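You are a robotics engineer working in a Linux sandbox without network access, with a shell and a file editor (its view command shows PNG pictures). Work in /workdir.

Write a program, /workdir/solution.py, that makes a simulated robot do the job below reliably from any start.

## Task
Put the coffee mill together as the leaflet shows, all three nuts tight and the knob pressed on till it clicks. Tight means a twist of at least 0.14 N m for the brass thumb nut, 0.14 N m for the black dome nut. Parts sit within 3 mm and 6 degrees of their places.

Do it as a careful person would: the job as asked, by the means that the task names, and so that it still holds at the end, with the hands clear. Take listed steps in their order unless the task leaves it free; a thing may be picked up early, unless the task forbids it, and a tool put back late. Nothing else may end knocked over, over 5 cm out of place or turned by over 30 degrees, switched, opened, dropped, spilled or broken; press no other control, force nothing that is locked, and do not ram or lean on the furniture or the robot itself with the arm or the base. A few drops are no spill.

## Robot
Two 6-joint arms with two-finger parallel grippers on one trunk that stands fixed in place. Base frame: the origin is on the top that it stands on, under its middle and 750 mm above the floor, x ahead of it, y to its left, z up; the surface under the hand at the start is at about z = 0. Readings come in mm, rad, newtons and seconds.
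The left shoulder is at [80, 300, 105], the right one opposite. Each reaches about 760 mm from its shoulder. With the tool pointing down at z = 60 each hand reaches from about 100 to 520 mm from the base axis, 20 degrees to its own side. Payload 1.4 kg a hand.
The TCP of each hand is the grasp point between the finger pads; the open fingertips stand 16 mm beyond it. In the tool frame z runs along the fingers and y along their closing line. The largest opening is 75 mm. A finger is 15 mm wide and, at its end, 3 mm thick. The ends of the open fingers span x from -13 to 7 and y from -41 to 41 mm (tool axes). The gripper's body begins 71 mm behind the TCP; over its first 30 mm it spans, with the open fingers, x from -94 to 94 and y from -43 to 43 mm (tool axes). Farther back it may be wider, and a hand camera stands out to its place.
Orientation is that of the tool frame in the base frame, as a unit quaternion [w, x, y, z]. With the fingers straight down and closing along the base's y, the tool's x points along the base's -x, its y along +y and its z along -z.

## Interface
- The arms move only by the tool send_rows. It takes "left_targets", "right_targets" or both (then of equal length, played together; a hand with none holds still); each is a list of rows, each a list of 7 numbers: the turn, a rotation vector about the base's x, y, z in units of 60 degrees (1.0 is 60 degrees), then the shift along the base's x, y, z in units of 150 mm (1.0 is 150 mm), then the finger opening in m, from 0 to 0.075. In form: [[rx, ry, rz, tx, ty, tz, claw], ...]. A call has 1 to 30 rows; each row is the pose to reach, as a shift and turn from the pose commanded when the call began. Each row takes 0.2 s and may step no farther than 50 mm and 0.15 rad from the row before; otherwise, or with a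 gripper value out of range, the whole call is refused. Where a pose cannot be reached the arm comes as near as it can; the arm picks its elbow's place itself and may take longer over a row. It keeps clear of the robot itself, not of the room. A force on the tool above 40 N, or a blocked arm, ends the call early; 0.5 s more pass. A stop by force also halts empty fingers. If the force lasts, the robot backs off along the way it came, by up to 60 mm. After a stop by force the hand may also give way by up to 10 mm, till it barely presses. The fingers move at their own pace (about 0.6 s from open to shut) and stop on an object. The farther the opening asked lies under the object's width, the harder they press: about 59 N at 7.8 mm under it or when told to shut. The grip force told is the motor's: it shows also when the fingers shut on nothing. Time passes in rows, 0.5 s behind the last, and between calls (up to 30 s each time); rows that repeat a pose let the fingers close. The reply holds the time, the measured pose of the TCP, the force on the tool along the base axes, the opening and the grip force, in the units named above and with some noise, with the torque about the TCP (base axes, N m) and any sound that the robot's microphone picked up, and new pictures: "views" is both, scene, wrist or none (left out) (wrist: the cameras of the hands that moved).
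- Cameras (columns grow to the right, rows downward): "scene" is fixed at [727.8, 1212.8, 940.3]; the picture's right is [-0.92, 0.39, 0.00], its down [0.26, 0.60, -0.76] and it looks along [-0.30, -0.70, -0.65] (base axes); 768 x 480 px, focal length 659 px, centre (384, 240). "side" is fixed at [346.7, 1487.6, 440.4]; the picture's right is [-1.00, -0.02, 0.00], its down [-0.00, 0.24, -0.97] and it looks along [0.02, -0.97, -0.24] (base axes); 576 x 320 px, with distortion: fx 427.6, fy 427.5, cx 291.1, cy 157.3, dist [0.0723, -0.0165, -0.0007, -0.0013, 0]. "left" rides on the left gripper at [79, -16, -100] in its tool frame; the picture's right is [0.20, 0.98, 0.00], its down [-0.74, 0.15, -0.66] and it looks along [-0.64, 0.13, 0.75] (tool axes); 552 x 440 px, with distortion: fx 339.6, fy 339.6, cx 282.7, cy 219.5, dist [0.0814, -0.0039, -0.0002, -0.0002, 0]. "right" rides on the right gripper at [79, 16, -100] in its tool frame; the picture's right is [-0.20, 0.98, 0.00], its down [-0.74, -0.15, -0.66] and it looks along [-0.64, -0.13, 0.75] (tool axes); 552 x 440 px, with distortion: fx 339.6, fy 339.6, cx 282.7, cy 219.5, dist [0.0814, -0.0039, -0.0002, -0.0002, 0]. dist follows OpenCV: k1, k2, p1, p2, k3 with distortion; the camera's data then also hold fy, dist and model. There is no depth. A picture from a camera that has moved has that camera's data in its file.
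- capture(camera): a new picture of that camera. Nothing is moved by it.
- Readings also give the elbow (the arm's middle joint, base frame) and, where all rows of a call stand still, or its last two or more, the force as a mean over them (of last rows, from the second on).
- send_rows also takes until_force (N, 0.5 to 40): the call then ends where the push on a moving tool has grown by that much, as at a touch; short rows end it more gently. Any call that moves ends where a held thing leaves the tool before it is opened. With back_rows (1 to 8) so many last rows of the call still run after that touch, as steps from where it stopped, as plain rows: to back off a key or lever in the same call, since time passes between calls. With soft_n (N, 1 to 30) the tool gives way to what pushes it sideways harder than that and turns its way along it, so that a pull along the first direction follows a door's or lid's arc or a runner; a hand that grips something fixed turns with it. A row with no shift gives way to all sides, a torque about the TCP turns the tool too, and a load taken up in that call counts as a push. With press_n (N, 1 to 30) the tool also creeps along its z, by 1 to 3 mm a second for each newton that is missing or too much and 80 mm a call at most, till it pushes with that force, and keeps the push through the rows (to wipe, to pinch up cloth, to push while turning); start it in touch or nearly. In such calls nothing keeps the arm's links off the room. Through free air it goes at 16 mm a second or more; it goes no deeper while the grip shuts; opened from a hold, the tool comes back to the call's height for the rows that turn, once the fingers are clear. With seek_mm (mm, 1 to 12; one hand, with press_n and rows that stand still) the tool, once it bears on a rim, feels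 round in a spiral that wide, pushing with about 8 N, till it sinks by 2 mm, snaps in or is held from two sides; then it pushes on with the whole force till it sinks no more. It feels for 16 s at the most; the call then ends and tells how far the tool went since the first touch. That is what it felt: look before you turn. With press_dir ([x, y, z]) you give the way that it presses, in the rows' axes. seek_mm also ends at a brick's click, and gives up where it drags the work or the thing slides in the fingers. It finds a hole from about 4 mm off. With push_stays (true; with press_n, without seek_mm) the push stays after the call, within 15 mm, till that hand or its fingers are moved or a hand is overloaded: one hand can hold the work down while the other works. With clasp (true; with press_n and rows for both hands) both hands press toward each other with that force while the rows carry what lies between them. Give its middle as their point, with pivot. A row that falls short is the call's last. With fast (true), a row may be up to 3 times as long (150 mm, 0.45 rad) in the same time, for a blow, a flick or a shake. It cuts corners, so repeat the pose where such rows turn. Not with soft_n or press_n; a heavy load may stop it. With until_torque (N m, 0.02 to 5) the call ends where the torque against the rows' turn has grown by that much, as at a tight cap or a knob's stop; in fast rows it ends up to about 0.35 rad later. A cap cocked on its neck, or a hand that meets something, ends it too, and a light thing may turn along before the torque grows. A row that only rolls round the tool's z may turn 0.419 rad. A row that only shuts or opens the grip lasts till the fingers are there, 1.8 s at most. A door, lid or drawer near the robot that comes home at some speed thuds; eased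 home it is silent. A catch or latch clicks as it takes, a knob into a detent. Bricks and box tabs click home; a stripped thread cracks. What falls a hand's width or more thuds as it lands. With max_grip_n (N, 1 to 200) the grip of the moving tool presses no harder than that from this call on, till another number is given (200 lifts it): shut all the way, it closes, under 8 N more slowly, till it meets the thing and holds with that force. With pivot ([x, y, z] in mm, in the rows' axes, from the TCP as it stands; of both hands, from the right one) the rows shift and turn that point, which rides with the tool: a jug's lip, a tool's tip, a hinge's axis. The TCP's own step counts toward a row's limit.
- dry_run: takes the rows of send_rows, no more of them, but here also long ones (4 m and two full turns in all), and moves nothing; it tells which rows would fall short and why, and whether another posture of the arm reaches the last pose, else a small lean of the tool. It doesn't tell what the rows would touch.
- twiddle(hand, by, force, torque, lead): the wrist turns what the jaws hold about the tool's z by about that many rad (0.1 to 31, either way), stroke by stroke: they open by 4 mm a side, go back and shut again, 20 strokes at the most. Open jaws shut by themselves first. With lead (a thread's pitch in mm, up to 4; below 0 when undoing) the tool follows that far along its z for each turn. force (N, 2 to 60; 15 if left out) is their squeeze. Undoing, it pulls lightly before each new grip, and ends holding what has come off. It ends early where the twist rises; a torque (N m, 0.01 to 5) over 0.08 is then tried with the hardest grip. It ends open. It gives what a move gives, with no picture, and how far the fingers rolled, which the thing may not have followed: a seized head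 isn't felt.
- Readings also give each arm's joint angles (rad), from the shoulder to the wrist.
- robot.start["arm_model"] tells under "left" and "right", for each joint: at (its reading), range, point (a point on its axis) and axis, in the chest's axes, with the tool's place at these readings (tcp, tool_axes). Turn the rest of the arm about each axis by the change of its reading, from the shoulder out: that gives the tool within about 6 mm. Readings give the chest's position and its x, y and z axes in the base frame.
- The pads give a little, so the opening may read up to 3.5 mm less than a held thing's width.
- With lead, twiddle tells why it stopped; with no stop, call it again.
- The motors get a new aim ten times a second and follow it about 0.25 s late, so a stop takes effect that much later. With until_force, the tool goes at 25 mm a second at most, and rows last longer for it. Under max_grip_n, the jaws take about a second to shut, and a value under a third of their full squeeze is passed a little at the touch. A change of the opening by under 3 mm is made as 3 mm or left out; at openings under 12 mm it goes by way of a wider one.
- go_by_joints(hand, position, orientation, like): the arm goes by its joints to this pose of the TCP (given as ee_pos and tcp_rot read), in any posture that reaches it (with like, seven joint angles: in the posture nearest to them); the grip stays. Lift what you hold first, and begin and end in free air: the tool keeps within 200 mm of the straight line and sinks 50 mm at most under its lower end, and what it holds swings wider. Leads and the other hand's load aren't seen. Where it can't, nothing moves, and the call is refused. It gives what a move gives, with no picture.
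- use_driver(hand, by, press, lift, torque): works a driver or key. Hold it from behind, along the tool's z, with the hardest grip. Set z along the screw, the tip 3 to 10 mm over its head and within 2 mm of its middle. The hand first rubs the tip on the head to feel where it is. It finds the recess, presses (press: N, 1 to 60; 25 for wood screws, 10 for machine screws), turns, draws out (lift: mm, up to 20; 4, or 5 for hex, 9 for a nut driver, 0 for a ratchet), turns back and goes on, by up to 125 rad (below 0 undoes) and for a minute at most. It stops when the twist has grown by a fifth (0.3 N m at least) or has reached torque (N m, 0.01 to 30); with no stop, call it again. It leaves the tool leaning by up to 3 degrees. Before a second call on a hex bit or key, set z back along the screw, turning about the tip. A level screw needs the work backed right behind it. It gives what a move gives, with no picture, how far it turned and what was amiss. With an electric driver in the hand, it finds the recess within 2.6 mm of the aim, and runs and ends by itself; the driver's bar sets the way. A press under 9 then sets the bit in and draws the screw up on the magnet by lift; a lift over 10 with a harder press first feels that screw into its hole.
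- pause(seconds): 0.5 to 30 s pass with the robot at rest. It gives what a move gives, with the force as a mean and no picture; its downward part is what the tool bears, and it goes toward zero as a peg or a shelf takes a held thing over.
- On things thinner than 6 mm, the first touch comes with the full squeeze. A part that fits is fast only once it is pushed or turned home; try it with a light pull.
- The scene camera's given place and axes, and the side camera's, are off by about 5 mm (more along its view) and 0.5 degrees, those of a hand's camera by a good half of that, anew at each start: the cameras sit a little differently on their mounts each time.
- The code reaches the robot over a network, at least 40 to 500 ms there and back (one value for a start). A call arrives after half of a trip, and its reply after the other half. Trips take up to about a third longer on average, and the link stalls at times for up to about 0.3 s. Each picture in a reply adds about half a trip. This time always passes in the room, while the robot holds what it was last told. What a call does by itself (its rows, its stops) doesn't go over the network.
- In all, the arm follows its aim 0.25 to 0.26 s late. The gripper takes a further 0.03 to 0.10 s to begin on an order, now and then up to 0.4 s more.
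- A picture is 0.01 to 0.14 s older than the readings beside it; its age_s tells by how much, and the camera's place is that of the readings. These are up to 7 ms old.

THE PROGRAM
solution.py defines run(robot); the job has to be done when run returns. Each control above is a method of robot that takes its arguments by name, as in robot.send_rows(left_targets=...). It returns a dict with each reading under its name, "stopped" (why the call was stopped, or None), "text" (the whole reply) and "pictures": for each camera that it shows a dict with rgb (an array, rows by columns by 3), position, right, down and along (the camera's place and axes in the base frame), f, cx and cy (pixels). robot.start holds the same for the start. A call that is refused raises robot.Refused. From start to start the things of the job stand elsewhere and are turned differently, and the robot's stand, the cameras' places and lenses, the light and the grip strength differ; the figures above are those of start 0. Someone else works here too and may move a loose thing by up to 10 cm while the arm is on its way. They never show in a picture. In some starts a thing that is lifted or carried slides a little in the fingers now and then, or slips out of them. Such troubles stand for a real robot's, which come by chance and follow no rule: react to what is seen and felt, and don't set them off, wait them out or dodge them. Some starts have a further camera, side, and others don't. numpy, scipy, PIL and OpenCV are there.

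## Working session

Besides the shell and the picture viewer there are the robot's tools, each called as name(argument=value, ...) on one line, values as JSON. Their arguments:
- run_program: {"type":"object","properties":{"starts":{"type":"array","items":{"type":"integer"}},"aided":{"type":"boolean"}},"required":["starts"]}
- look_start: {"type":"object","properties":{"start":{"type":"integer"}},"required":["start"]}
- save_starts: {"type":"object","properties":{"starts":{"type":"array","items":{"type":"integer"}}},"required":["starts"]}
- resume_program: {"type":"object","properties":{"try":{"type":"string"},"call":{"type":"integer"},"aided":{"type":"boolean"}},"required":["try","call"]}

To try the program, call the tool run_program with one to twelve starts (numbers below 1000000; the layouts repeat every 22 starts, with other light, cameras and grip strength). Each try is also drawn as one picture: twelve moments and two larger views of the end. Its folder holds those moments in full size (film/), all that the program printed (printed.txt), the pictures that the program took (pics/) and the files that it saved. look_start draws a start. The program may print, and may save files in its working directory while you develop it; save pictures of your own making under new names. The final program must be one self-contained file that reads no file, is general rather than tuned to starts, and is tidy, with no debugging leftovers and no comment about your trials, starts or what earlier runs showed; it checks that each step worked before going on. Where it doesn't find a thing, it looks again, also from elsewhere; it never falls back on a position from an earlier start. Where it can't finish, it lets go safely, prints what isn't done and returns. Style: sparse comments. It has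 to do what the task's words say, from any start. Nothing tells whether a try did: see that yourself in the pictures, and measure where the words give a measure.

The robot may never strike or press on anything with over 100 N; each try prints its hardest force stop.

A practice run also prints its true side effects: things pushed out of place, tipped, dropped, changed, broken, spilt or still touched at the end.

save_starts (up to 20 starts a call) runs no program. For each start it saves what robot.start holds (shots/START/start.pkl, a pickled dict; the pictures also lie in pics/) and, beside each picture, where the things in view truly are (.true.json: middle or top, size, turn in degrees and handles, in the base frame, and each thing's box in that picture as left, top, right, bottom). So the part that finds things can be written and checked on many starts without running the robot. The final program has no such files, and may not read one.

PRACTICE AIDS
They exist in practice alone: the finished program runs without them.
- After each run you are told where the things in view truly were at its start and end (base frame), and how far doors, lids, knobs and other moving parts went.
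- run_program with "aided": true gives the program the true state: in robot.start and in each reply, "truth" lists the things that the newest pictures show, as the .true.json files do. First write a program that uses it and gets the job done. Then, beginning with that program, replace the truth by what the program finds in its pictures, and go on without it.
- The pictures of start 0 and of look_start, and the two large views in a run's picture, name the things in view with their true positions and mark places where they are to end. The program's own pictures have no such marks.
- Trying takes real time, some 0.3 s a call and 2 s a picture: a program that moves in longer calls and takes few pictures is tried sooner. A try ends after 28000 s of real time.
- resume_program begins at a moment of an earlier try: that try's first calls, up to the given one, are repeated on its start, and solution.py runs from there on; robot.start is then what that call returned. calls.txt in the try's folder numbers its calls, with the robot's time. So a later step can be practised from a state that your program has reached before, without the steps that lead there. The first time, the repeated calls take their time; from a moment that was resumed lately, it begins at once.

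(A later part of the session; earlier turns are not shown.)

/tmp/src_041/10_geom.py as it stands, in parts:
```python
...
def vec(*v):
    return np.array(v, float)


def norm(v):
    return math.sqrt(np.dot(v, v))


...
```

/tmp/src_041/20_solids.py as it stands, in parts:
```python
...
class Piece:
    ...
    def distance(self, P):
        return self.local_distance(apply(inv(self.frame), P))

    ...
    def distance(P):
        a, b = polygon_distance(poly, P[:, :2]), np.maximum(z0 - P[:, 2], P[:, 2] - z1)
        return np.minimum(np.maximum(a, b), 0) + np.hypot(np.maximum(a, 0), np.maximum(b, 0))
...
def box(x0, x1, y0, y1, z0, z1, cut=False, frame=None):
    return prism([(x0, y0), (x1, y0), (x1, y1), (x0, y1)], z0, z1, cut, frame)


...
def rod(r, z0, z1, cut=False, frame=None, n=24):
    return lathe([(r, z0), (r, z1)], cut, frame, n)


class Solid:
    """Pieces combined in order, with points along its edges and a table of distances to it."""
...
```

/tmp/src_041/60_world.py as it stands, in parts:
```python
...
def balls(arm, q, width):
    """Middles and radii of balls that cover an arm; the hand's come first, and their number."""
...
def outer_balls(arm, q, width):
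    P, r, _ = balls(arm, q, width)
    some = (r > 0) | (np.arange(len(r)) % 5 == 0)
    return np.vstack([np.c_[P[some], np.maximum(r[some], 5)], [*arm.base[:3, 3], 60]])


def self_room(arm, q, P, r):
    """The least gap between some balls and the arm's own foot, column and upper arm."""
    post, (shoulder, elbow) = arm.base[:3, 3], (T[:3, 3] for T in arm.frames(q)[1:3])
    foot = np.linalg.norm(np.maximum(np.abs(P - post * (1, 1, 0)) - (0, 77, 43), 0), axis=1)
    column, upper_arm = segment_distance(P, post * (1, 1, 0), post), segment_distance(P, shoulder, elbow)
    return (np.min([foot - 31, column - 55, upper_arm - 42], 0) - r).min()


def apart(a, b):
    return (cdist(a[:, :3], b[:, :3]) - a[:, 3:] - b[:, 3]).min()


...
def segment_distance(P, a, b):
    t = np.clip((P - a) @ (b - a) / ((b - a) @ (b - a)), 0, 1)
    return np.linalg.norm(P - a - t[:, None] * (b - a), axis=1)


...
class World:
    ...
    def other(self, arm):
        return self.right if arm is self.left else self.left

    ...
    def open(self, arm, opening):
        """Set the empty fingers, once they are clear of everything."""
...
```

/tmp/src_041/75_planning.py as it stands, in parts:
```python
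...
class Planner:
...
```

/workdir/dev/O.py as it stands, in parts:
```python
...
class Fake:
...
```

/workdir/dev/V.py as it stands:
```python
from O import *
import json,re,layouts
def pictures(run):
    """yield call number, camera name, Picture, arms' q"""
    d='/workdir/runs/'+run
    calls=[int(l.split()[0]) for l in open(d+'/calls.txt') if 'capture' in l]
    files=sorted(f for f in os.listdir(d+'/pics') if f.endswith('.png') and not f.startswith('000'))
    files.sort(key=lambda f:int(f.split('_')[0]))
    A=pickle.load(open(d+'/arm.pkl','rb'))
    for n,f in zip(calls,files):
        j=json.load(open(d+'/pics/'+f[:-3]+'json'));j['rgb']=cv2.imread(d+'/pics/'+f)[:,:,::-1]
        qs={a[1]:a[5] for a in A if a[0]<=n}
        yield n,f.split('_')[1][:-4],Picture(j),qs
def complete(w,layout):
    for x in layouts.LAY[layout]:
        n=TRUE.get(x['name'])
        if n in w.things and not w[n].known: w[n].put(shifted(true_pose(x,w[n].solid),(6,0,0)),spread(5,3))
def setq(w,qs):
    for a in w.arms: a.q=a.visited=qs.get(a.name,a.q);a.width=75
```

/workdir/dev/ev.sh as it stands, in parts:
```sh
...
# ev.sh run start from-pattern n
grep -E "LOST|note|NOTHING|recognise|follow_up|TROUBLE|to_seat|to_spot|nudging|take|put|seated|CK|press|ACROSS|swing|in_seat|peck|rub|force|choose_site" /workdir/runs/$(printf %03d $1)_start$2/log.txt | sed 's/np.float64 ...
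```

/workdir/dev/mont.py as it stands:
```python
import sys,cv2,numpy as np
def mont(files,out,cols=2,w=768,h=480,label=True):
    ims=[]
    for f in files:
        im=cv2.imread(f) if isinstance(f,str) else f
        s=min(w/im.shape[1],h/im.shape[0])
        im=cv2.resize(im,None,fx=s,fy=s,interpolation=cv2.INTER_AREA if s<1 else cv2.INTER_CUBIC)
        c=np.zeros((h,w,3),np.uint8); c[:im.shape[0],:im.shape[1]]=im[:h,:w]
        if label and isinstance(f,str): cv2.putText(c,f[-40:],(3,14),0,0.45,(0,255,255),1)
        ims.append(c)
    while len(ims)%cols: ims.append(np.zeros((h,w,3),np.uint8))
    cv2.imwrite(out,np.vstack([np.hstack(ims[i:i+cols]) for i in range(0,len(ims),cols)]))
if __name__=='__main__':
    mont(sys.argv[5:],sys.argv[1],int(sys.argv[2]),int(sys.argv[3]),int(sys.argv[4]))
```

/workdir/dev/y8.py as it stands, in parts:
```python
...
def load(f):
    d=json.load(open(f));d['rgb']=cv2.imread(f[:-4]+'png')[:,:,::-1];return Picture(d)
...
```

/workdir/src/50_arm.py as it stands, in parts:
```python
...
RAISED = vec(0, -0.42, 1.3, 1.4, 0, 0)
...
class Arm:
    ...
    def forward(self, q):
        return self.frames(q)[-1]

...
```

```bash
cd /workdir/dev; cat > q5.py <<'EOF'
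from V import *
out=pickle.load(open('/workdir/runs/045_start2/map.pkl','rb'))
w=World(Fake(pickle.load(open('/workdir/shots/2/start.pkl','rb'))));P=Planner(w)
mast=Solid([rod(50,0,48),box(-35,35,-35,35,48,62),rod(31,62,90),rod(27,90,105)],4,2)
A={'left':w.left,'right':w.right};good=[];bad=[]
def gaps_(a,q,op):
    Q,r,h=balls(a,q,op);m=mast.distance(Q)-r;d=segment_distance(Q,vec(0,0,90),vec(-160,0,545))-r-20;f=r==0
    o=w.other(a);O=outer_balls(o,o.rest,75)
    return m[f].min(),m[~f].min(),d[f].min(),d[:h][~f[:h]].min(),d[h:].min(),self_room(a,q,Q[:h],r[:h]),apart(np.c_[Q,r],O)
for n,an,g,path,op,text in out:
    a=A[an];top=RAISED+path[0]*(1,0,0,0,0,1)
    rows=[*np.linspace(a.rest,top,6)[1:],*np.linspace(top,path[0],5)[1:-1]]+path
    m=re.search(r"short: row ([\d, ]+) \(row \d+: ([^;]*); short by ([\d.]+)",text)
    k=int(m[1].split(',')[0])-1 if m else 12
    for q in rows[5:k]: good.append(gaps_(a,q,op))
    if m and 'meet' in m[2]:
        T0,T1=a.forward(rows[k-1]),a.forward(rows[k]);L=norm(T1[:3,3]-T0[:3,3]);t=1-float(m[3])/L
        bad.append((*gaps_(a,rows[k-1]+(rows[k]-rows[k-1])*np.clip(t,0,1),op),'other' in m[2],L))
good,bad=np.array(good),np.array(bad)
names='fing-mast hand-mast fing-pole hand-pole arm-pole self other'.split()
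print('allowed: lowest gaps');[print('  ',n,np.sort(good[:,i])[[0,1,2,5,10,20]].round()) for i,n in enumerate(names)]
print('at the stop')
for i,n in enumerate(names):
    s=bad[:,:7].argmin(1)==i
    if s.any(): print('  ',n,s.sum(),np.percentile(bad[s,i],[0,10,25,50,75,90,100]).round())
print(np.percentile(bad[bad[:,7]>0,6],[0,25,50,75,100]))
EOF
python q5.py
```

```text
allowed: lowest gaps
   fing-mast [ 7.  7.  7.  8.  8. 11.]
   hand-mast [ 9. 14. 15. 20. 24. 29.]
   fing-pole [-13.  -6.  -6.  -1.   1.   8.]
   hand-pole [-12.  -9.  -9.  -4.  -1.   5.]
   arm-pole [36. 39. 50. 55. 67. 74.]
   self [-11. -11. -11. -10.  -7.  13.]
   other [23. 25. 26. 44. 48. 76.]
at the stop
   fing-mast 9 [ 5.  6.  7.  8.  8. 10. 17.]
   fing-pole 237 [-15.  -2.   5.   9.  13.  17.  22.]
   hand-pole 171 [-13.  -8.  -4.   4.  14.  19.  51.]
   arm-pole 1 [6. 6. 6. 6. 6. 6. 6.]
   self 111 [-9.  1.  9. 11. 12. 13. 16.]
   other 25 [12. 19. 21. 26. 49. 54. 55.]
[ 8.2  20.52 25.56 52.81 58.49]
```

```bash
cd /workdir; for s in 341 344; do echo "=== $s"; grep -v "^   see.* s0" runs/041_start$s/log.txt | grep -v "inspect ?" | grep -B12 -A8 "passed its limit" | sed -E 's/approached as far as the arm can: //; s/np.float64//g; s/array//g' | cut -c1-230; done
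```

```text
=== 341
  stroke 0>-59 at -59 f15 True tq 0.05 h2.0 w20.0
  stroke 0>-59 at -59 f15 True tq 0.10 h1.8 w20.0
  stroke 0>-59 at -59 f15 True tq 0.06 h1.7 w20.8
  stroke 0>-59 at -59 f15 True tq 0.09 h1.5 w21.2
  stroke 0>-59 at -59 f15 True tq 0.07 h1.3 w20.0
  stroke 0>-59 at -59 f15 True tq 0.08 h1.2 w20.8
  stroke 0>-59 at -59 f15 True tq 0.12 h1.0 w21.2
  stroke 0>-59 at -59 f15 True tq 0.09 h0.9 w20.4
  stroke 0>-59 at -59 f15 True tq 0.10 h0.7 w20.0
  stroke 0>-59 at -59 f15 True tq 0.06 h0.5 w20.8
  stroke 0>-59 at -59 f15 True tq 0.05 h0.4 w21.2
  stroke 0>-59 at -59 f15 True tq 0.06 h0.2 w20.0
  #500 send t913 n5 l [119.1, 188.7, 99.1] F [0.5, -2.0, 4.5] T [0.33, 0.09, 0.03] w 19.2 3.8 stopped in row 3 (left hand): the force on the tool passed its limit at 59 N (the readings are from after the stop); the commanded pose 
  stroke 0>-59 at -22 f15 True tq -0.02 h0.1 w15.2
  stroke 0>-59 at -59 f15 True tq 0.05 h-0.0 w20.0
  #505 send t924 n5 l [110.4, 185.1, 99.6] F [1.9, 1.1, 0.7] T [-0.14, 0.03, -0.08] w 20.0 15.7 stopped in row 4 (left hand): the torque grew by the amount asked; the commanded pose is now the measured one
  stroke 0>-59 at -30 f15 False tq -0.07 h-0.1 w20.0
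  #508 send t928 n9 l [108.6, 184.4, 99.7] F [1.6, -2.4, 0.7] T [0.19, 0.0, -0.08] w 20.4 57.5 stopped in row 3 (left hand): the torque grew by the amount asked; the commanded pose is now the measured one
  stroke 0>-59 at -7 f200 False tq 0.02 h-0.1 w20.4
  #511 send t932 n9 l [108.6, 184.2, 99.7] F [0.0, 0.5, 0.1] T [-0.22, -0.03, -0.07] w 19.6 57.7 stopped in row 3 (left hand): the torque grew by the amount asked; the commanded pose is now the measured one
  stroke 0>-59 at -2 f200 False tq 0.01 h-0.2 w19.2
=== 344
  take (True, 'body', 30.6, 'level 66.0/64.0', 'call', 94, 't', 287.7, None)
  put ('body', ([-5.2, -0. , -0. ,  0. ,  0. , -0.4]), None)
== CK body call 102 t 304.7 real 637
  to_seat drawer left w8 lean12 q[ 1.13 -0.22  2.33  0.85  0.07  0.38]
  take (True, 'drawer', 9.1, 'level 30.5/31.0', 'call', 117, 't', 325.1, None)
  ACROSS drawer (True, False) [ -0.5  48.5 117.8  -0.1  -0.4  -0.3] -> [ -0.5  48.5 117.8  -0.1  -0.4  -0.3] 119
  sink 98.4 [ 1.1  2.1 98.7  0.1 -0.3 -0.2] F[ 1.3 -2.4 -0.3]
  sink 38.0 [ 0.2  3.1 38.   0.3 -0.1 -0.2] F[ 0.9 -2.1 -0.4]
  seated (False, 'drawer', ([ 4.11, -1.45, -4.7 ]), 'tilt 3.0', None)
  seated (True, 'drawer', ([-0.87, -1.07,  0.05]), 'tilt 0.8', None)
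== CK drawer call 159 t 419.8 real 766
  to_seat ring left w42 lean6 q[-0.24 -0.44  2.54  0.97  0.05  0.68]
  #172 send t436 n4 l [181.5, 250.5, 29.0] F [-3.05, 1.53, 14.1] T [0.03, -0.03, 0.0] w 53.0 0.1 stopped in row 1 (left hand): the force on the tool passed its limit at 40 N (the readings are from after the stop); the commanded po
  take (False, 'ring', 61.9, 'level 57.1/14.0', 'call', 175, 't', 440.7, None)
  to_seat ring left w42 lean6 q[-0.5  -0.45  2.55  1.   -0.1  -0.9 ]
  take (True, 'ring', 40.3, 'level 12.6/14.0', 'call', 190, 't', 461.1, None)
  sink 9.5 [-1.4 -0.3 13.2  0.1  0.3 -0.2] F[ 3.7 -2.   5.3]
  peck (14, True, ([ 0.5,  0.8,  8.6,  0.1, -0.1, -0.3]))
  sink 2.0 [ 0.7  1.   4.6  0.1 -0.  -0.3] F[ 2.1 -0.6  4.3]
  seated (True, 'ring', ([-0.09, -0.  ,  0.09]), 'tilt 0.0', None)
== CK ring call 204 t 478.8 real 830
```

```bash
cd /workdir; grep -v "^   see" runs/041_start341/log.txt | grep -v "inspect ?" | sed -n '/CK body/,/CK drawer/p' | sed -E 's/approached as far as the arm can: //; s/np.float64//g; s/array//g' | cut -c1-200 | head -70
```

```text
== CK body call 93 t 296.1 real 645
  to_seat drawer left w8 lean0 q[ 0.89  0.64  1.28  1.25 -0.04  0.67]
  take (True, 'drawer', 9.2, 'level 28.2/31.0', 'call', 108, 't', 316.2, None)
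  ACROSS drawer (True, True) [ -1.7  46.7 116.3   0.1   0.    0.3] -> [ -2.3  46.4 116.8   0.5   0.2   0.1] 115
  sink 98.4 [ -0.8   1.8 100.   -0.2   0.4  -0.1] F[ 1.2 -1.6 -0.3]
  sink 38.0 [-1.   2.  37.9  0.2  0.1 -0.5] F[ 1.4 -2.1 -0.3]
  seated (False, 'drawer', ([ 3.15, -1.48, -2.2 ]), 'tilt 1.6', None)
  seated (False, 'drawer', ([ 3.84, -1.32, -2.96]), 'tilt 2.2', None)
  seated (np.False_, 'drawer', ([-3.28, 25.45,  2.45]), 'tilt 5.9', None)
!! TROUBLE Stuck('the drawer is not in its place') call 160 work advance advance
  lose ('LOST', 'drawer', ([135.,  79.,  29.]))
!! TROUBLE Stuck('the drawer is not in its place') call 169 work advance advance
  in_seat ('drawer', ([-0.22, -1.61,  0.17]), -0.1384533606042583)
  seated (True, 'drawer', ([ 0.36, -1.83,  0.15]), 'tilt 1.4', None)
== CK drawer call 184 t 469.9 real 817
```

```bash
cd /workdir; sed -n '/CK drawer/,/take (False/p' runs/041_start344/log.txt | cut -c1-160; sed -n 160,176p runs/041_start344/calls.txt | tr '\n' ';'; ls runs/041_start344/o | sed -n '/016/,/017/p' | tr '\n' ' '; cd dev; python - <<'EOF'
from mont import mont
import glob
f=[x for x in sorted(glob.glob('/workdir/runs/041_start344/o/*.jpg')) if 160<int(x[-8:-4])<186]
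print(f);mont(f[:6],'/workdir/view/a.png',3,620,500)
EOF
```

```text
== CK drawer call 159 t 419.8 real 766
  to_seat ring left w42 lean6 q[-0.24 -0.44  2.54  0.97  0.05  0.68]
   see#164 body s0.67 p0.43 inn [ 1.3  1.8 -0.4  0.3 -0.   0.6] 
   see#164 block s0.86 p0.13 inn [ 0.4  0.1 -0.2 -0.2 -0.1 -0.2] 
   see#164 ring s0.78 p1.00 inn [-0.2  0.2  0.2  0.1  0.1 -0.5] 
   see#164 nut 1 s0.61 p1.00 inn [ 0.4  0.5  0.  -0.   0.  -0.4] 
   see#166 ring s0.76 p1.00 inn [-0.5  0.1  0.2  0.1  0.1 -0.9] 
   see#168 ring s0.78 p1.00 inn [-0.1 -0.1  0.2 -0.1 -0.  -0.6] 
  #172 send t436 n4 l [181.5, 250.5, 29.0] F [-3.05, 1.53, 14.1] T [0.03, -0.03, 0.0] w 53.0 0.1 stopped in row 1 (left hand): the force on the tool passed its 
  take (False, 'ring', 61.9, 'level 57.1/14.0', 'call', 175, 't', 440.7, None)
160 422.4 s dry_run;161 422.5 s dry_run;162 424.3 s send_rows;163 427.5 s send_rows;164 427.6 s capture;165 429.5 s send_rows;166 429.6 s capture;167 431.8 s send_rows;168 431.9 s capture;169 433.1 s send_rows;170 434.1 s send_rows;171 435.1 s send_rows;172 435.9 s send_rows;173 436.7 s go_by_joints;174 438.3 s send_rows;175 440.7 s send_rows;176 441.9 s dry_run;0164.jpg 0166.jpg 0168.jpg 0180.jpg 0182.jpg 0184.jpg 0190.jpg 0192.jpg 0197.jpg 0203.jpg 0204.jpg 0209.jpg 0211.jpg 0213.jpg 0219.jpg 0221.jpg 0223.jpg 0229.jpg 0230.jpg 0235.jpg 0237.jpg 0239.jpg 0243.jpg 0245.jpg 0247.jpg 0257.jpg 0264.jpg 0265.jpg 0274.jpg 0276.jpg 0278.jpg 0283.jpg 0285.jpg 0287.jpg 0292.jpg 0299.jpg 0302.jpg 0304.jpg 0345.jpg 0358.jpg 0360.jpg 0362.jpg 0366.jpg 0375.jpg 0388.jpg 0390.jpg 0392.jpg 0398.jpg 0400.jpg 0402.jpg 0408.jpg 0411.jpg 0413.jpg 0464.jpg 0472.jpg 0474.jpg 0476.jpg 0482.jpg 0484.jpg 0486.jpg 0489.jpg 0497.jpg 0498.jpg 0503.jpg 0505.jpg 0507.jpg 0513.jpg 0515.jpg 0517.jpg 0520.jpg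 0522.jpg 0529.jpg 0530.jpg 0535.jpg 0537.jpg 0539.jpg 0545.jpg 0547.jpg 0549.jpg 0552.jpg 0560.jpg 0561.jpg 0568.jpg 0570.jpg 0572.jpg 0575.jpg 0577.jpg 0579.jpg 0585.jpg 0588.jpg 0590.jpg 0593.jpg 0647.jpg 0651.jpg 0655.jpg 0657.jpg 0666.jpg 0672.jpg 0674.jpg 0676.jpg 0682.jpg 0685.jpg 0691.jpg 0697.jpg 0699.jpg 0701.jpg 0704.jpg 0707.jpg 0709.jpg 0710.jpg 0713.jpg 0715.jpg 0718.jpg 0725.jpg 0726.jpg ['/workdir/runs/041_start344/o/0164.jpg', '/workdir/runs/041_start344/o/0166.jpg', '/workdir/runs/041_start344/o/0168.jpg', '/workdir/runs/041_start344/o/0180.jpg', '/workdir/runs/041_start344/o/0182.jpg', '/workdir/runs/041_start344/o/0184.jpg']
```

View /workdir/view/a.png

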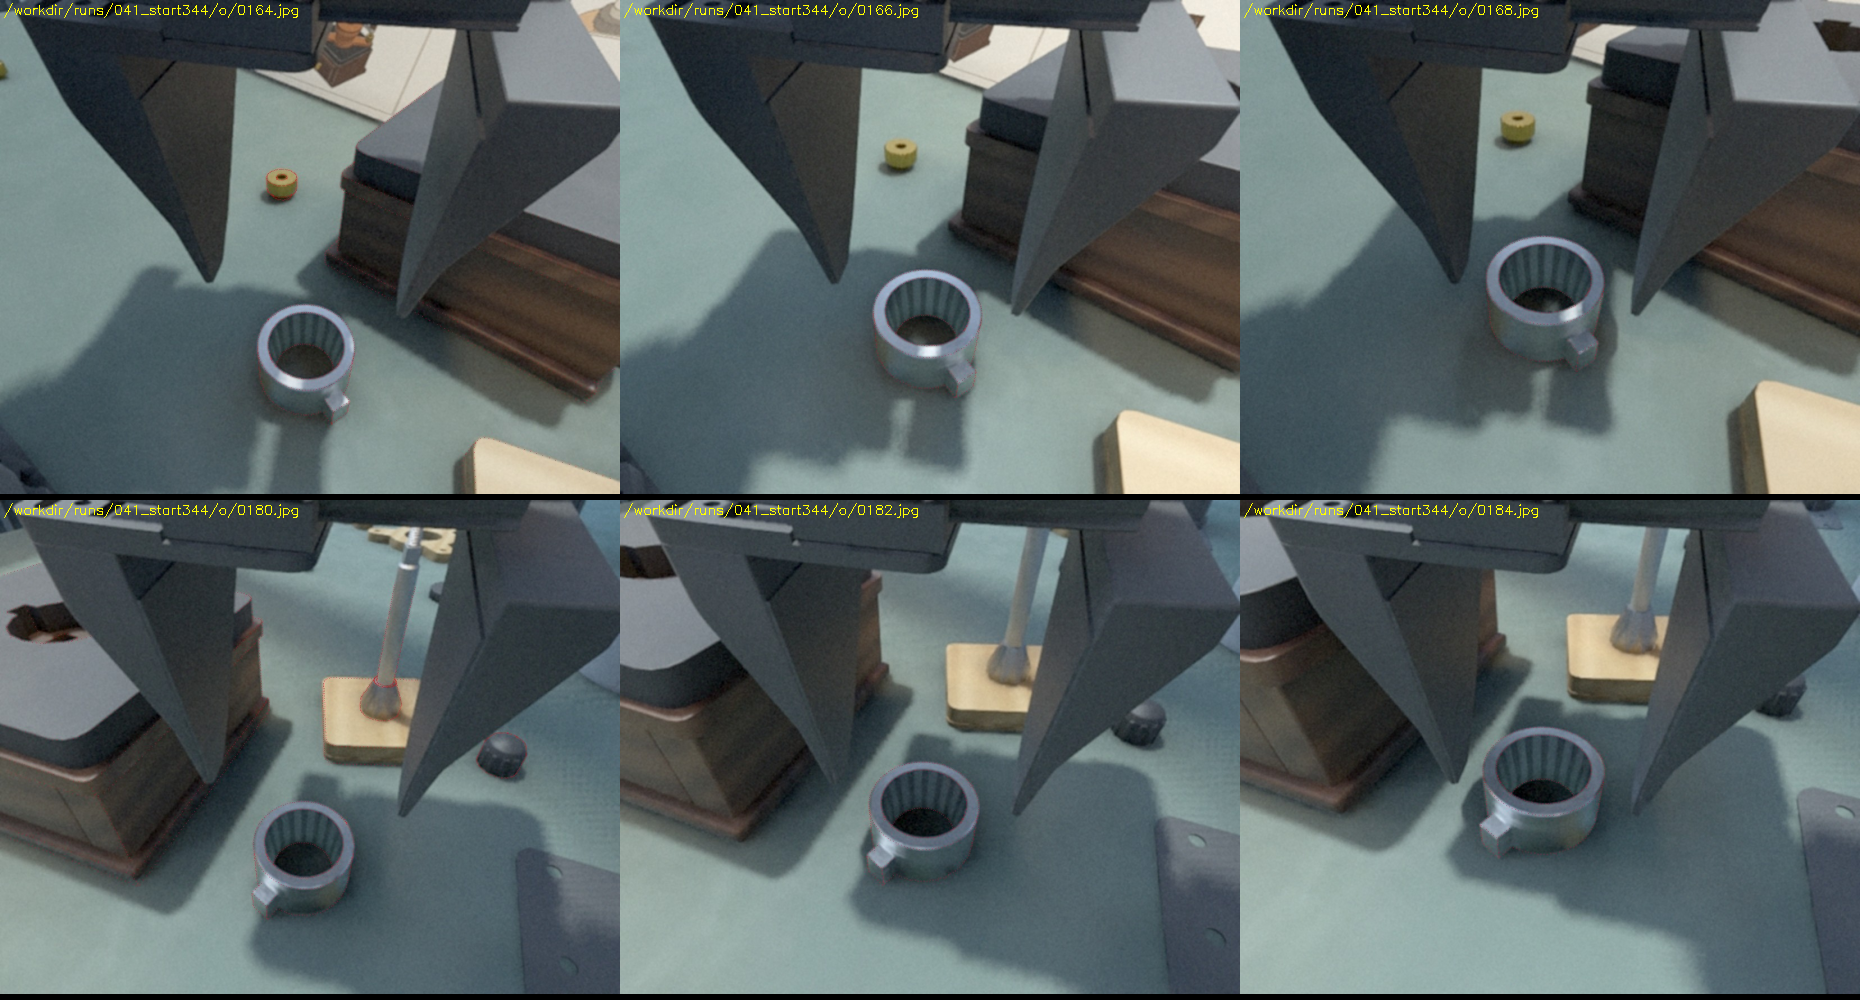

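```bash
cd /workdir; grep -v "^   see" runs/041_start335/log.txt | grep -v "inspect ?" | sed -n '/CK drawer/,/CK ring/p' | sed -E 's/approached as far as the arm can: //; s/np.float64//g; s/array//g' | cut -c1-150 | head -64
```

```text
== CK drawer call 182 t 391.6 real 756
  to_seat ring left w42 lean18 q[-1.45  0.46  1.6   0.87 -0.26 -0.91]
  take (True, 'ring', 40.2, 'level 14.0/14.0', 'call', 197, 't', 413.1, None)
  sink 9.5 [ 0.6  0.5 14.1  0.5  0.1 -0.1] F[ 2.3 -2.3  3.8]
  peck (14, False, ([ 0.3,  0.9, 14.2,  0.1, -0.3,  0.1]))
  ACROSS ring (True, True) [ 1.8 -1.1 15.4 -0.5 -0.4 -0.1] -> [ 2.3 -2.1 15.9 -0.8 -0.6  1.3] 217
  sink 9.5 [ 0.8 -1.  14.9  0.5  0.1 -0.1] F[-2.7  0.8  2.4]
  peck (14, False, ([-0.9, -0.4, 14.4,  0.6,  0.3, -0.2]))
  sink 9.5 [-0.1  0.4 14.5  0.6  0.3  1. ] F[ 1.  -0.4  3.5]
  peck (14, False, ([ 0.6,  1.3, 13.9,  0.3,  0.1,  1. ]))
  ACROSS ring (True, True) [ 1.3 -1.  15.7 -0.1 -0.1  1.1] -> [ 1.3 -1.2 15.9 -0.4 -0.5 -0.9] 248
  sink 9.5 [ 0.3  0.1 14.3  0.3  0.1 -1.3] F[ 2.7 -1.3  4.7]
  peck (14, False, ([ 0.9,  3. , 14.2,  0.2,  0.1, -1.1]))
  sink 9.5 [ 0.6 -0.3 14.5  0.3  0.1  0. ] F[ 0.9 -1.3  4.2]
  peck (14, False, ([-2.5,  1.8, 13.9,  0.4,  0.4, -0.2]))
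  sink 22.0 [-0.3 -0.5 20.6 -0.3 -0.1  0.1] F[-0.2  0.6 -1.9]
  ACROSS ring (True, True) [-0.9  0.1 21.9  0.1  0.2  0.1] -> [-0.8  0.1 21.9  0.  -0.4  1.6] 281
  sink 9.5 [-0.4 -0.3 14.1  0.4  0.3  0.1] F[2.5 0.3 4.1]
  peck (14, False, ([ 1.6,  0.8, 14.3,  0.6,  0.3, -0.1]))
  ACROSS ring (True, True) [ 1.3 -1.5 16.9  0.1  0.1  0.1] -> [ 1.7 -0.4 16.9 -0.  -0.2 -1.7] 299
  sink 9.5 [-0.1  0.6 14.2  0.1  0.1 -0.1] F[ 2.8 -2.2  4.7]
  peck (14, False, ([ 1. , -3.8, 14.2, -0.1,  0.1, -0.1]))
  sink 9.5 [-0.4  0.1 14.3  0.7  0.3  1. ] F[ 1.1 -0.1  2.5]
  peck (14, False, ([ 1.7,  0.6, 13.8,  0.3,  0.3,  1. ]))
  ACROSS ring (True, True) [ 2.   0.2 17.4 -0.   0.1  1. ] -> [ 1.7  0.  17.6 -0.  -0.2  3.6] 329
  sink 9.5 [-0.4  1.  14.3  0.3  0.1 -1.1] F[ 2.4 -1.8  3.8]
  peck (14, False, ([ 1.5,  2.7, 14.2,  0.8,  0.3, -1. ]))
  sink 9.5 [-0.1  0.6 14.3  0.7  0.4 -0.1] F[ 1.7 -0.2  3.1]
  peck (14, False, ([-3.1,  0.7, 14. ,  0.5,  0.4,  0.3]))
  sink 22.0 [-0.3 -0.6 21.2 -0.3 -0.1  0.2] F[ 0.5  0.4 -1.7]
!! TROUBLE Stuck('the ring does not go in') call 358 work advance advance fit insert
  put ('ring', ([-1.1, -2. , -0. ,  0. , -0. ,  0.8]), None)
  to_seat ring left w42 lean24 q[-1.44  0.34  1.81  0.57 -0.14 -0.28]
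  take (True, 'ring', 40.4, 'level 13.8/14.0', 'call', 385, 't', 729.1, None)
  sink 9.5 [ 0.3  0.1 14.   0.1 -0.1  0.1] F[ 2.2 -1.9  4.3]
  peck (14, False, ([-0.9,  0.4, 14.1,  0.2,  0.2,  0. ]))
  ACROSS ring (True, False) [-0.3 -0.9 16.5 -0.2  0.   0. ] -> [-0.3 -0.9 16.5 -0.2  0.   0. ] 402
  sink 9.5 [-0.8 -0.  14.   0.1  0.2  0. ] F[ 1.3 -2.3  3.9]
  peck (14, False, ([-0.2, -1.5, 14. ,  0.4,  0. , -0.1]))
  sink 9.5 [-0.2  0.6 13.9  0.4  0.2  1. ] F[ 1.4 -0.7  4.4]
  peck (14, False, ([ 0.4,  2.2, 14.1, -0.1, -0. ,  1. ]))
  ACROSS ring (True, True) [ 0.3  1.7 16.1 -0.2 -0.1  1. ] -> [ 0.1  1.6 16.3 -0.6  0.1 -0.9] 431
  sink 9.5 [-0.6  0.5 14.5  0.4  0.2 -0.9] F[ 0.5 -1.7  3.4]
  peck (14, False, ([-2.4,  1.1, 14.2,  0.3,  0.2, -1.1]))
  sink 9.5 [ 0.  -0.2 14.2 -0.   0.  -0.1] F[ 0.9 -0.2  4.6]
  peck (14, False, ([ 3. ,  0.5, 14. ,  0.4,  0.2, -0.2]))
  sink 22.0 [ 1.1 -0.4 21.6 -0.  -0.1  0.2] F[-1.4 -0.5 -2. ]
  ACROSS ring (True, True) [ 0.5 -0.1 22.  -0.1  0.  -0.5] -> [ 0.6  0.1 22.1 -0.1  0.2  0.9] 466
  sink 9.5 [ 0.1  1.  14.   0.3  0.3 -0.1] F[ 2.5 -0.2  3. ]
  peck (14, False, ([-0.3, -1.3, 14.2,  0.5,  0.3, -0.1]))
  ACROSS ring (True, False) [ 0.5 -1.9 17.9  0.1  0.1 -0.1] -> [ 0.3 -1.6 18.1  0.3  0.5  2.6] 485
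  sink 9.5 [ 0.5  0.7 14.4  0.3  0.2 -0.3] F[ 4.2 -1.9  4.8]
  peck (14, False, ([ 1.3,  1.6, 14.2,  0.5,  0.2, -0. ]))
  sink 9.5 [ 0.3 -0.6 13.9  0.2  0.2  1. ] F[ 2.6 -1.1  2.9]
  peck (14, False, ([ 3.2,  0.6, 13.8,  0.1,  0.1,  0.9]))
  ACROSS ring (True, True) [ 3.3 -0.6 16.7 -0.2 -0.1  1. ] -> [ 3.3 -0.5 17.1 -0.1  0.4  2. ] 517
  sink 9.5 [ 0.   0.8 14.4  0.2  0.1 -1.1] F[ 2.8 -1.9  3. ]
  peck (14, False, ([ 0.9,  1.9, 14.2,  0.3,  0.2, -0.8]))
  sink 9.5 [-0.   1.  14.   0.5  0.4 -0.2] F[-3.7  3.2  0.2]
  peck (14, False, ([ 1.6, -2.9, 14.2, -0. ,  0. , -0. ]))
  sink 22.0 [ 0.3  0.4 23.   0.2  0.1  0.1] F[-2.3  1.  -1.7]
!! TROUBLE Stuck('the ring does not go in') call 546 work advance advance fit insert
  put ('ring', ([ 0.8, -1.2, -0. ,  0. ,  0. ,  0.7]), None)
  to_seat ring right w42 lean36 q[ 1.1  -0.51  2.62  0.61  0.56  0.94]
```

```bash
cd /workdir; grep -v "^   see" runs/041_start351/log.txt | grep -v "inspect ?" | sed -E 's/approached as far as the arm can: //; s/np.float64//g; s/array//g' | grep -nE "knob|TROUBLE|CK" | grep -v recognise | cut -c1-170 | head -50
```

```text
15:  inspect ('NOTHING', 'knob', ([694., 347.,  12.]), None, 28)
19:  follow_up (0, ['ring', 'knob'], 37, 'real 461')
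22:  inspect ('NOTHING', 'knob', ([694., 347.,  12.]), None, 44)
23:  follow_up (1, ['knob'], 44, 'real 495')
24:  inspect ('NOTHING', 'knob', ([694., 347.,  12.]), None, 47)
25:  follow_up (2, ['knob'], 47, 'real 507')
28:  inspect ('NOTHING', 'knob', ([656., 315.,  10.]), None, 54)
29:  follow_up (3, ['knob'], 54, 'real 554')
30:  follow_up (4, ['knob'], 54, 'real 557')
31:  follow_up (5, ['knob'], 54, 'real 563')
33:  inspect ('NOTHING', 'knob', ([ 55., 154.,  14.]), None, 57)
34:  follow_up (6, ['knob'], 57, 'real 585')
35:  follow_up (7, ['knob'], 57, 'real 588')
36:  follow_up (8, ['knob'], 57, 'real 592')
38:  inspect ('NOTHING', 'knob', ([ 99., 203.,  13.]), None, 59)
39:  follow_up (9, ['knob'], 59, 'real 607')
40:  inspect ('NOTHING', 'knob', ([689., 351.,  17.]), None, 59)
41:  follow_up (10, ['knob'], 59, 'real 609')
42:  inspect ('NOTHING', 'knob', ([686., 351.,  15.]), None, 59)
43:  follow_up (11, ['knob'], 59, 'real 612')
44:  inspect ('NOTHING', 'knob', ([681., 353.,  17.]), None, 59)
45:  follow_up (12, ['knob'], 59, 'real 613')
46:  follow_up (13, ['knob'], 59, 'real 615')
47:  follow_up (14, ['knob'], 59, 'real 618')
48:  follow_up (15, ['knob'], 61, 'real 629')
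51:  inspect ('NOTHING', 'knob', ([697., 344.,  13.]), None, 68)
52:  follow_up (16, ['knob'], 68, 'real 652')
53:  follow_up (17, ['knob'], 70, 'real 659')
54:  follow_up (18, ['knob'], 72, 'real 666')
56:  inspect ('NOTHING', 'knob', ([322., 179.,  13.]), None, 76)
57:  follow_up (19, ['knob'], 76, 'real 679')
58:  follow_up (20, ['knob'], 79, 'real 687')
59:  follow_up (21, ['knob'], 81, 'real 692')
60:  follow_up (22, ['knob'], 83, 'real 696')
61:  follow_up (23, ['knob'], 86, 'real 723')
63:  inspect ('NOTHING', 'knob', ([494., 134.,  13.]), None, 91)
64:  follow_up (24, ['knob'], 91, 'real 748')
65:  inspect ('NOTHING', 'knob', ([698., 346.,  15.]), None, 94)
66:  follow_up (25, ['knob'], 94, 'real 756')
67:  follow_up (26, ['knob'], 96, 'real 764')
68:  follow_up (27, ['knob'], 100, 'real 793')
70:  inspect ('NOTHING', 'knob', ([  89., -214.,   13.]), None, 106)
71:  follow_up (28, ['knob'], 106, 'real 816')
72:  follow_up (29, ['knob'], 109, 'real 826')
73:  inspect ('NOTHING', 'knob', ([699., 346.,  14.]), None, 111)
74:  follow_up (30, ['knob'], 111, 'real 830')
75:  follow_up (31, ['knob'], 113, 'real 835')
76:  follow_up (32, ['knob'], 115, 'real 838')
77:  follow_up (33, ['knob'], 119, 'real 853')
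78:  follow_up (34, ['knob'], 123, 'real 869')
```

```bash
cd /workdir; sed -n '/CK drawer/,/TROUBLE/p' runs/041_start335/log.txt | grep "see#" | grep -E "ring|body" | cut -c1-130 | head -40; cd dev; python - <<'EOF'
from mont import mont
import glob,cv2
f=[x for x in sorted(glob.glob('/workdir/runs/041_start335/o/*.jpg')) if 190<int(x[-8:-4])<222]
print(f);mont(f[:6],'/workdir/view/a.png',3,660,520)
EOF
```

```text
   see#187 ring s0.67 p1.00 inn [-1.2  0.8  0.1 -0.   0.2 -4.1] 
   see#189 ring s0.66 p1.00 inn [ 0.4 -0.6  0.3 -0.1 -0.1 -4. ] MOVED
   see#191 ring s0.66 p1.00 inn [ 0.  -0.2  0.3  0.  -0.  -3.3] MOVED
   see#197 ring FAILED 0.56 p0.89 [ 0.1 -0.3 -0.4  0.2  0.5 -2.9]
   see#197 ring FAILED 0.56 p0.89 [-0.  -0.2 -0.5  0.2  0.6 -4.3]
   see#199 ring s0.64 p0.90 inn [ 0.3 -0.3 -0.2  0.2 -0.3  4.3] 
   see#199 body s0.71 p0.37 inn [-0.6  0.1 -0.2  0.3 -0.1 -0.1] 
   see#201 ring s0.63 p0.90 inn [ 0.  -0.3  0.  -0.4  0.3 -0.1] 
   see#201 body s0.71 p0.36 inn [ 0.1  0.  -0.2  0.2 -0.1 -0.1] 
   see#205 ring s0.64 p0.90 inn [ 1.  -1.   0.8 -0.5  0.  -1.9] 
   see#205 body s0.73 p0.36 inn [-0.1 -0.3 -0.1  0.  -0.1  0. ] 
   see#215 ring s0.65 p0.90 inn [ 1.1 -0.9  0.9 -0.4 -0.3  1.5] 
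   see#215 body s0.71 p0.37 inn [ 0.5  0.7  0.3  0.1 -0.  -0.1] 
   see#216 body s0.67 p0.61 inn [ 1.4 -2.2 -0.8  0.  -0.1  0.2] 
   see#216 ring FAILED 0.43 p0.64 [-0.7  0.3  0.4  0.5  2.2 -0.4]
   see#216 ring FAILED 0.46 p0.64 [-2.  -0.1  0.3 -0.2  3.8  8.4]
   see#222 ring s0.62 p0.91 inn [ 0.9 -0.7  0.7 -0.1 -0.  -1.3] 
   see#222 body s0.71 p0.36 inn [-0.4 -0.4 -0.4 -0.  -0.   0.1] 
   see#231 ring s0.64 p0.90 inn [-0.8  0.6 -0.5  0.  -0.3 -3. ] MOVED
   see#231 body s0.71 p0.37 inn [-0.6  0.1 -0.  -0.   0.1  0.1] 
   see#236 ring s0.63 p0.89 inn [-0.2  0.1 -0.2 -0.   0.1 -2.3] 
   see#236 body s0.71 p0.35 inn [ 0.6  0.7 -0.1  0.1 -0.  -0.1] 
   see#246 ring s0.66 p0.91 inn [ 0.2 -0.2  0.2 -0.3 -0.4 -2.2] 
   see#246 body s0.70 p0.35 inn [ 0.3  0.2 -0.1  0.1  0.   0.1] 
   see#247 body s0.64 p0.64 inn [-0.4 -0.5  1.9  0.1  0.1  0. ] 
   see#247 ring FAILED 0.36 p0.66 [-1.2  0.1  0.9  1.2  3.7 -1.2]
   see#247 ring FAILED 0.38 p0.66 [-1.7  0.1  1.3  0.6  5.2 -2.2]
   see#252 ring s0.64 p0.90 inn [ 1.8 -1.2  1.3 -0.7 -0.6  0.2] 
   see#252 body s0.70 p0.35 inn [ 0.1  0.4 -0.1  0.1  0.  -0.1] 
   see#261 ring s0.64 p0.88 inn [-0.5  0.4 -0.3  0.  -0.3  1.4] 
   see#261 body s0.71 p0.34 inn [ 0.1 -0.1 -0.1  0.   0.  -0. ] 
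   see#265 ring s0.65 p0.90 inn [ 0.2 -0.1  0.2 -0.1 -0.2 -2. ] 
   see#265 body s0.71 p0.34 inn [-1.  -0.4 -0.1  0.1  0.1  0.1] 
   see#274 ring s0.63 p0.89 inn [ 0.3 -0.2  0.2 -0.5 -0.5 -0.1] 
   see#274 body s0.71 p0.34 inn [-0.8 -0.  -0.   0.1 -0.   0.1] 
   see#277 ring s0.65 p0.88 inn [ 0.1 -0.1  0.1 -0.5 -0.4  1.1] 
   see#277 body s0.68 p0.35 inn [0.4 0.7 0.2 0.  0.  0.1] 
   see#279 ring s0.65 p0.89 inn [ 0.1  0.1  0.  -0.1 -0.6  1.6] 
   see#279 body s0.67 p0.35 inn [ 0.1  0.4  0.2  0.   0.1 -0. ] 
   see#280 body s0.66 p0.61 inn [ 0.6  1.  -2.5  0.1 -0.3  0.4] 
['/workdir/runs/041_start335/o/0191.jpg', '/workdir/runs/041_start335/o/0197.jpg', '/workdir/runs/041_start335/o/0199.jpg', '/workdir/runs/041_start335/o/0201.jpg', '/workdir/runs/041_start335/o/0205.jpg', '/workdir/runs/041_start335/o/0215.jpg', '/workdir/runs/041_start335/o/0216.jpg']
```

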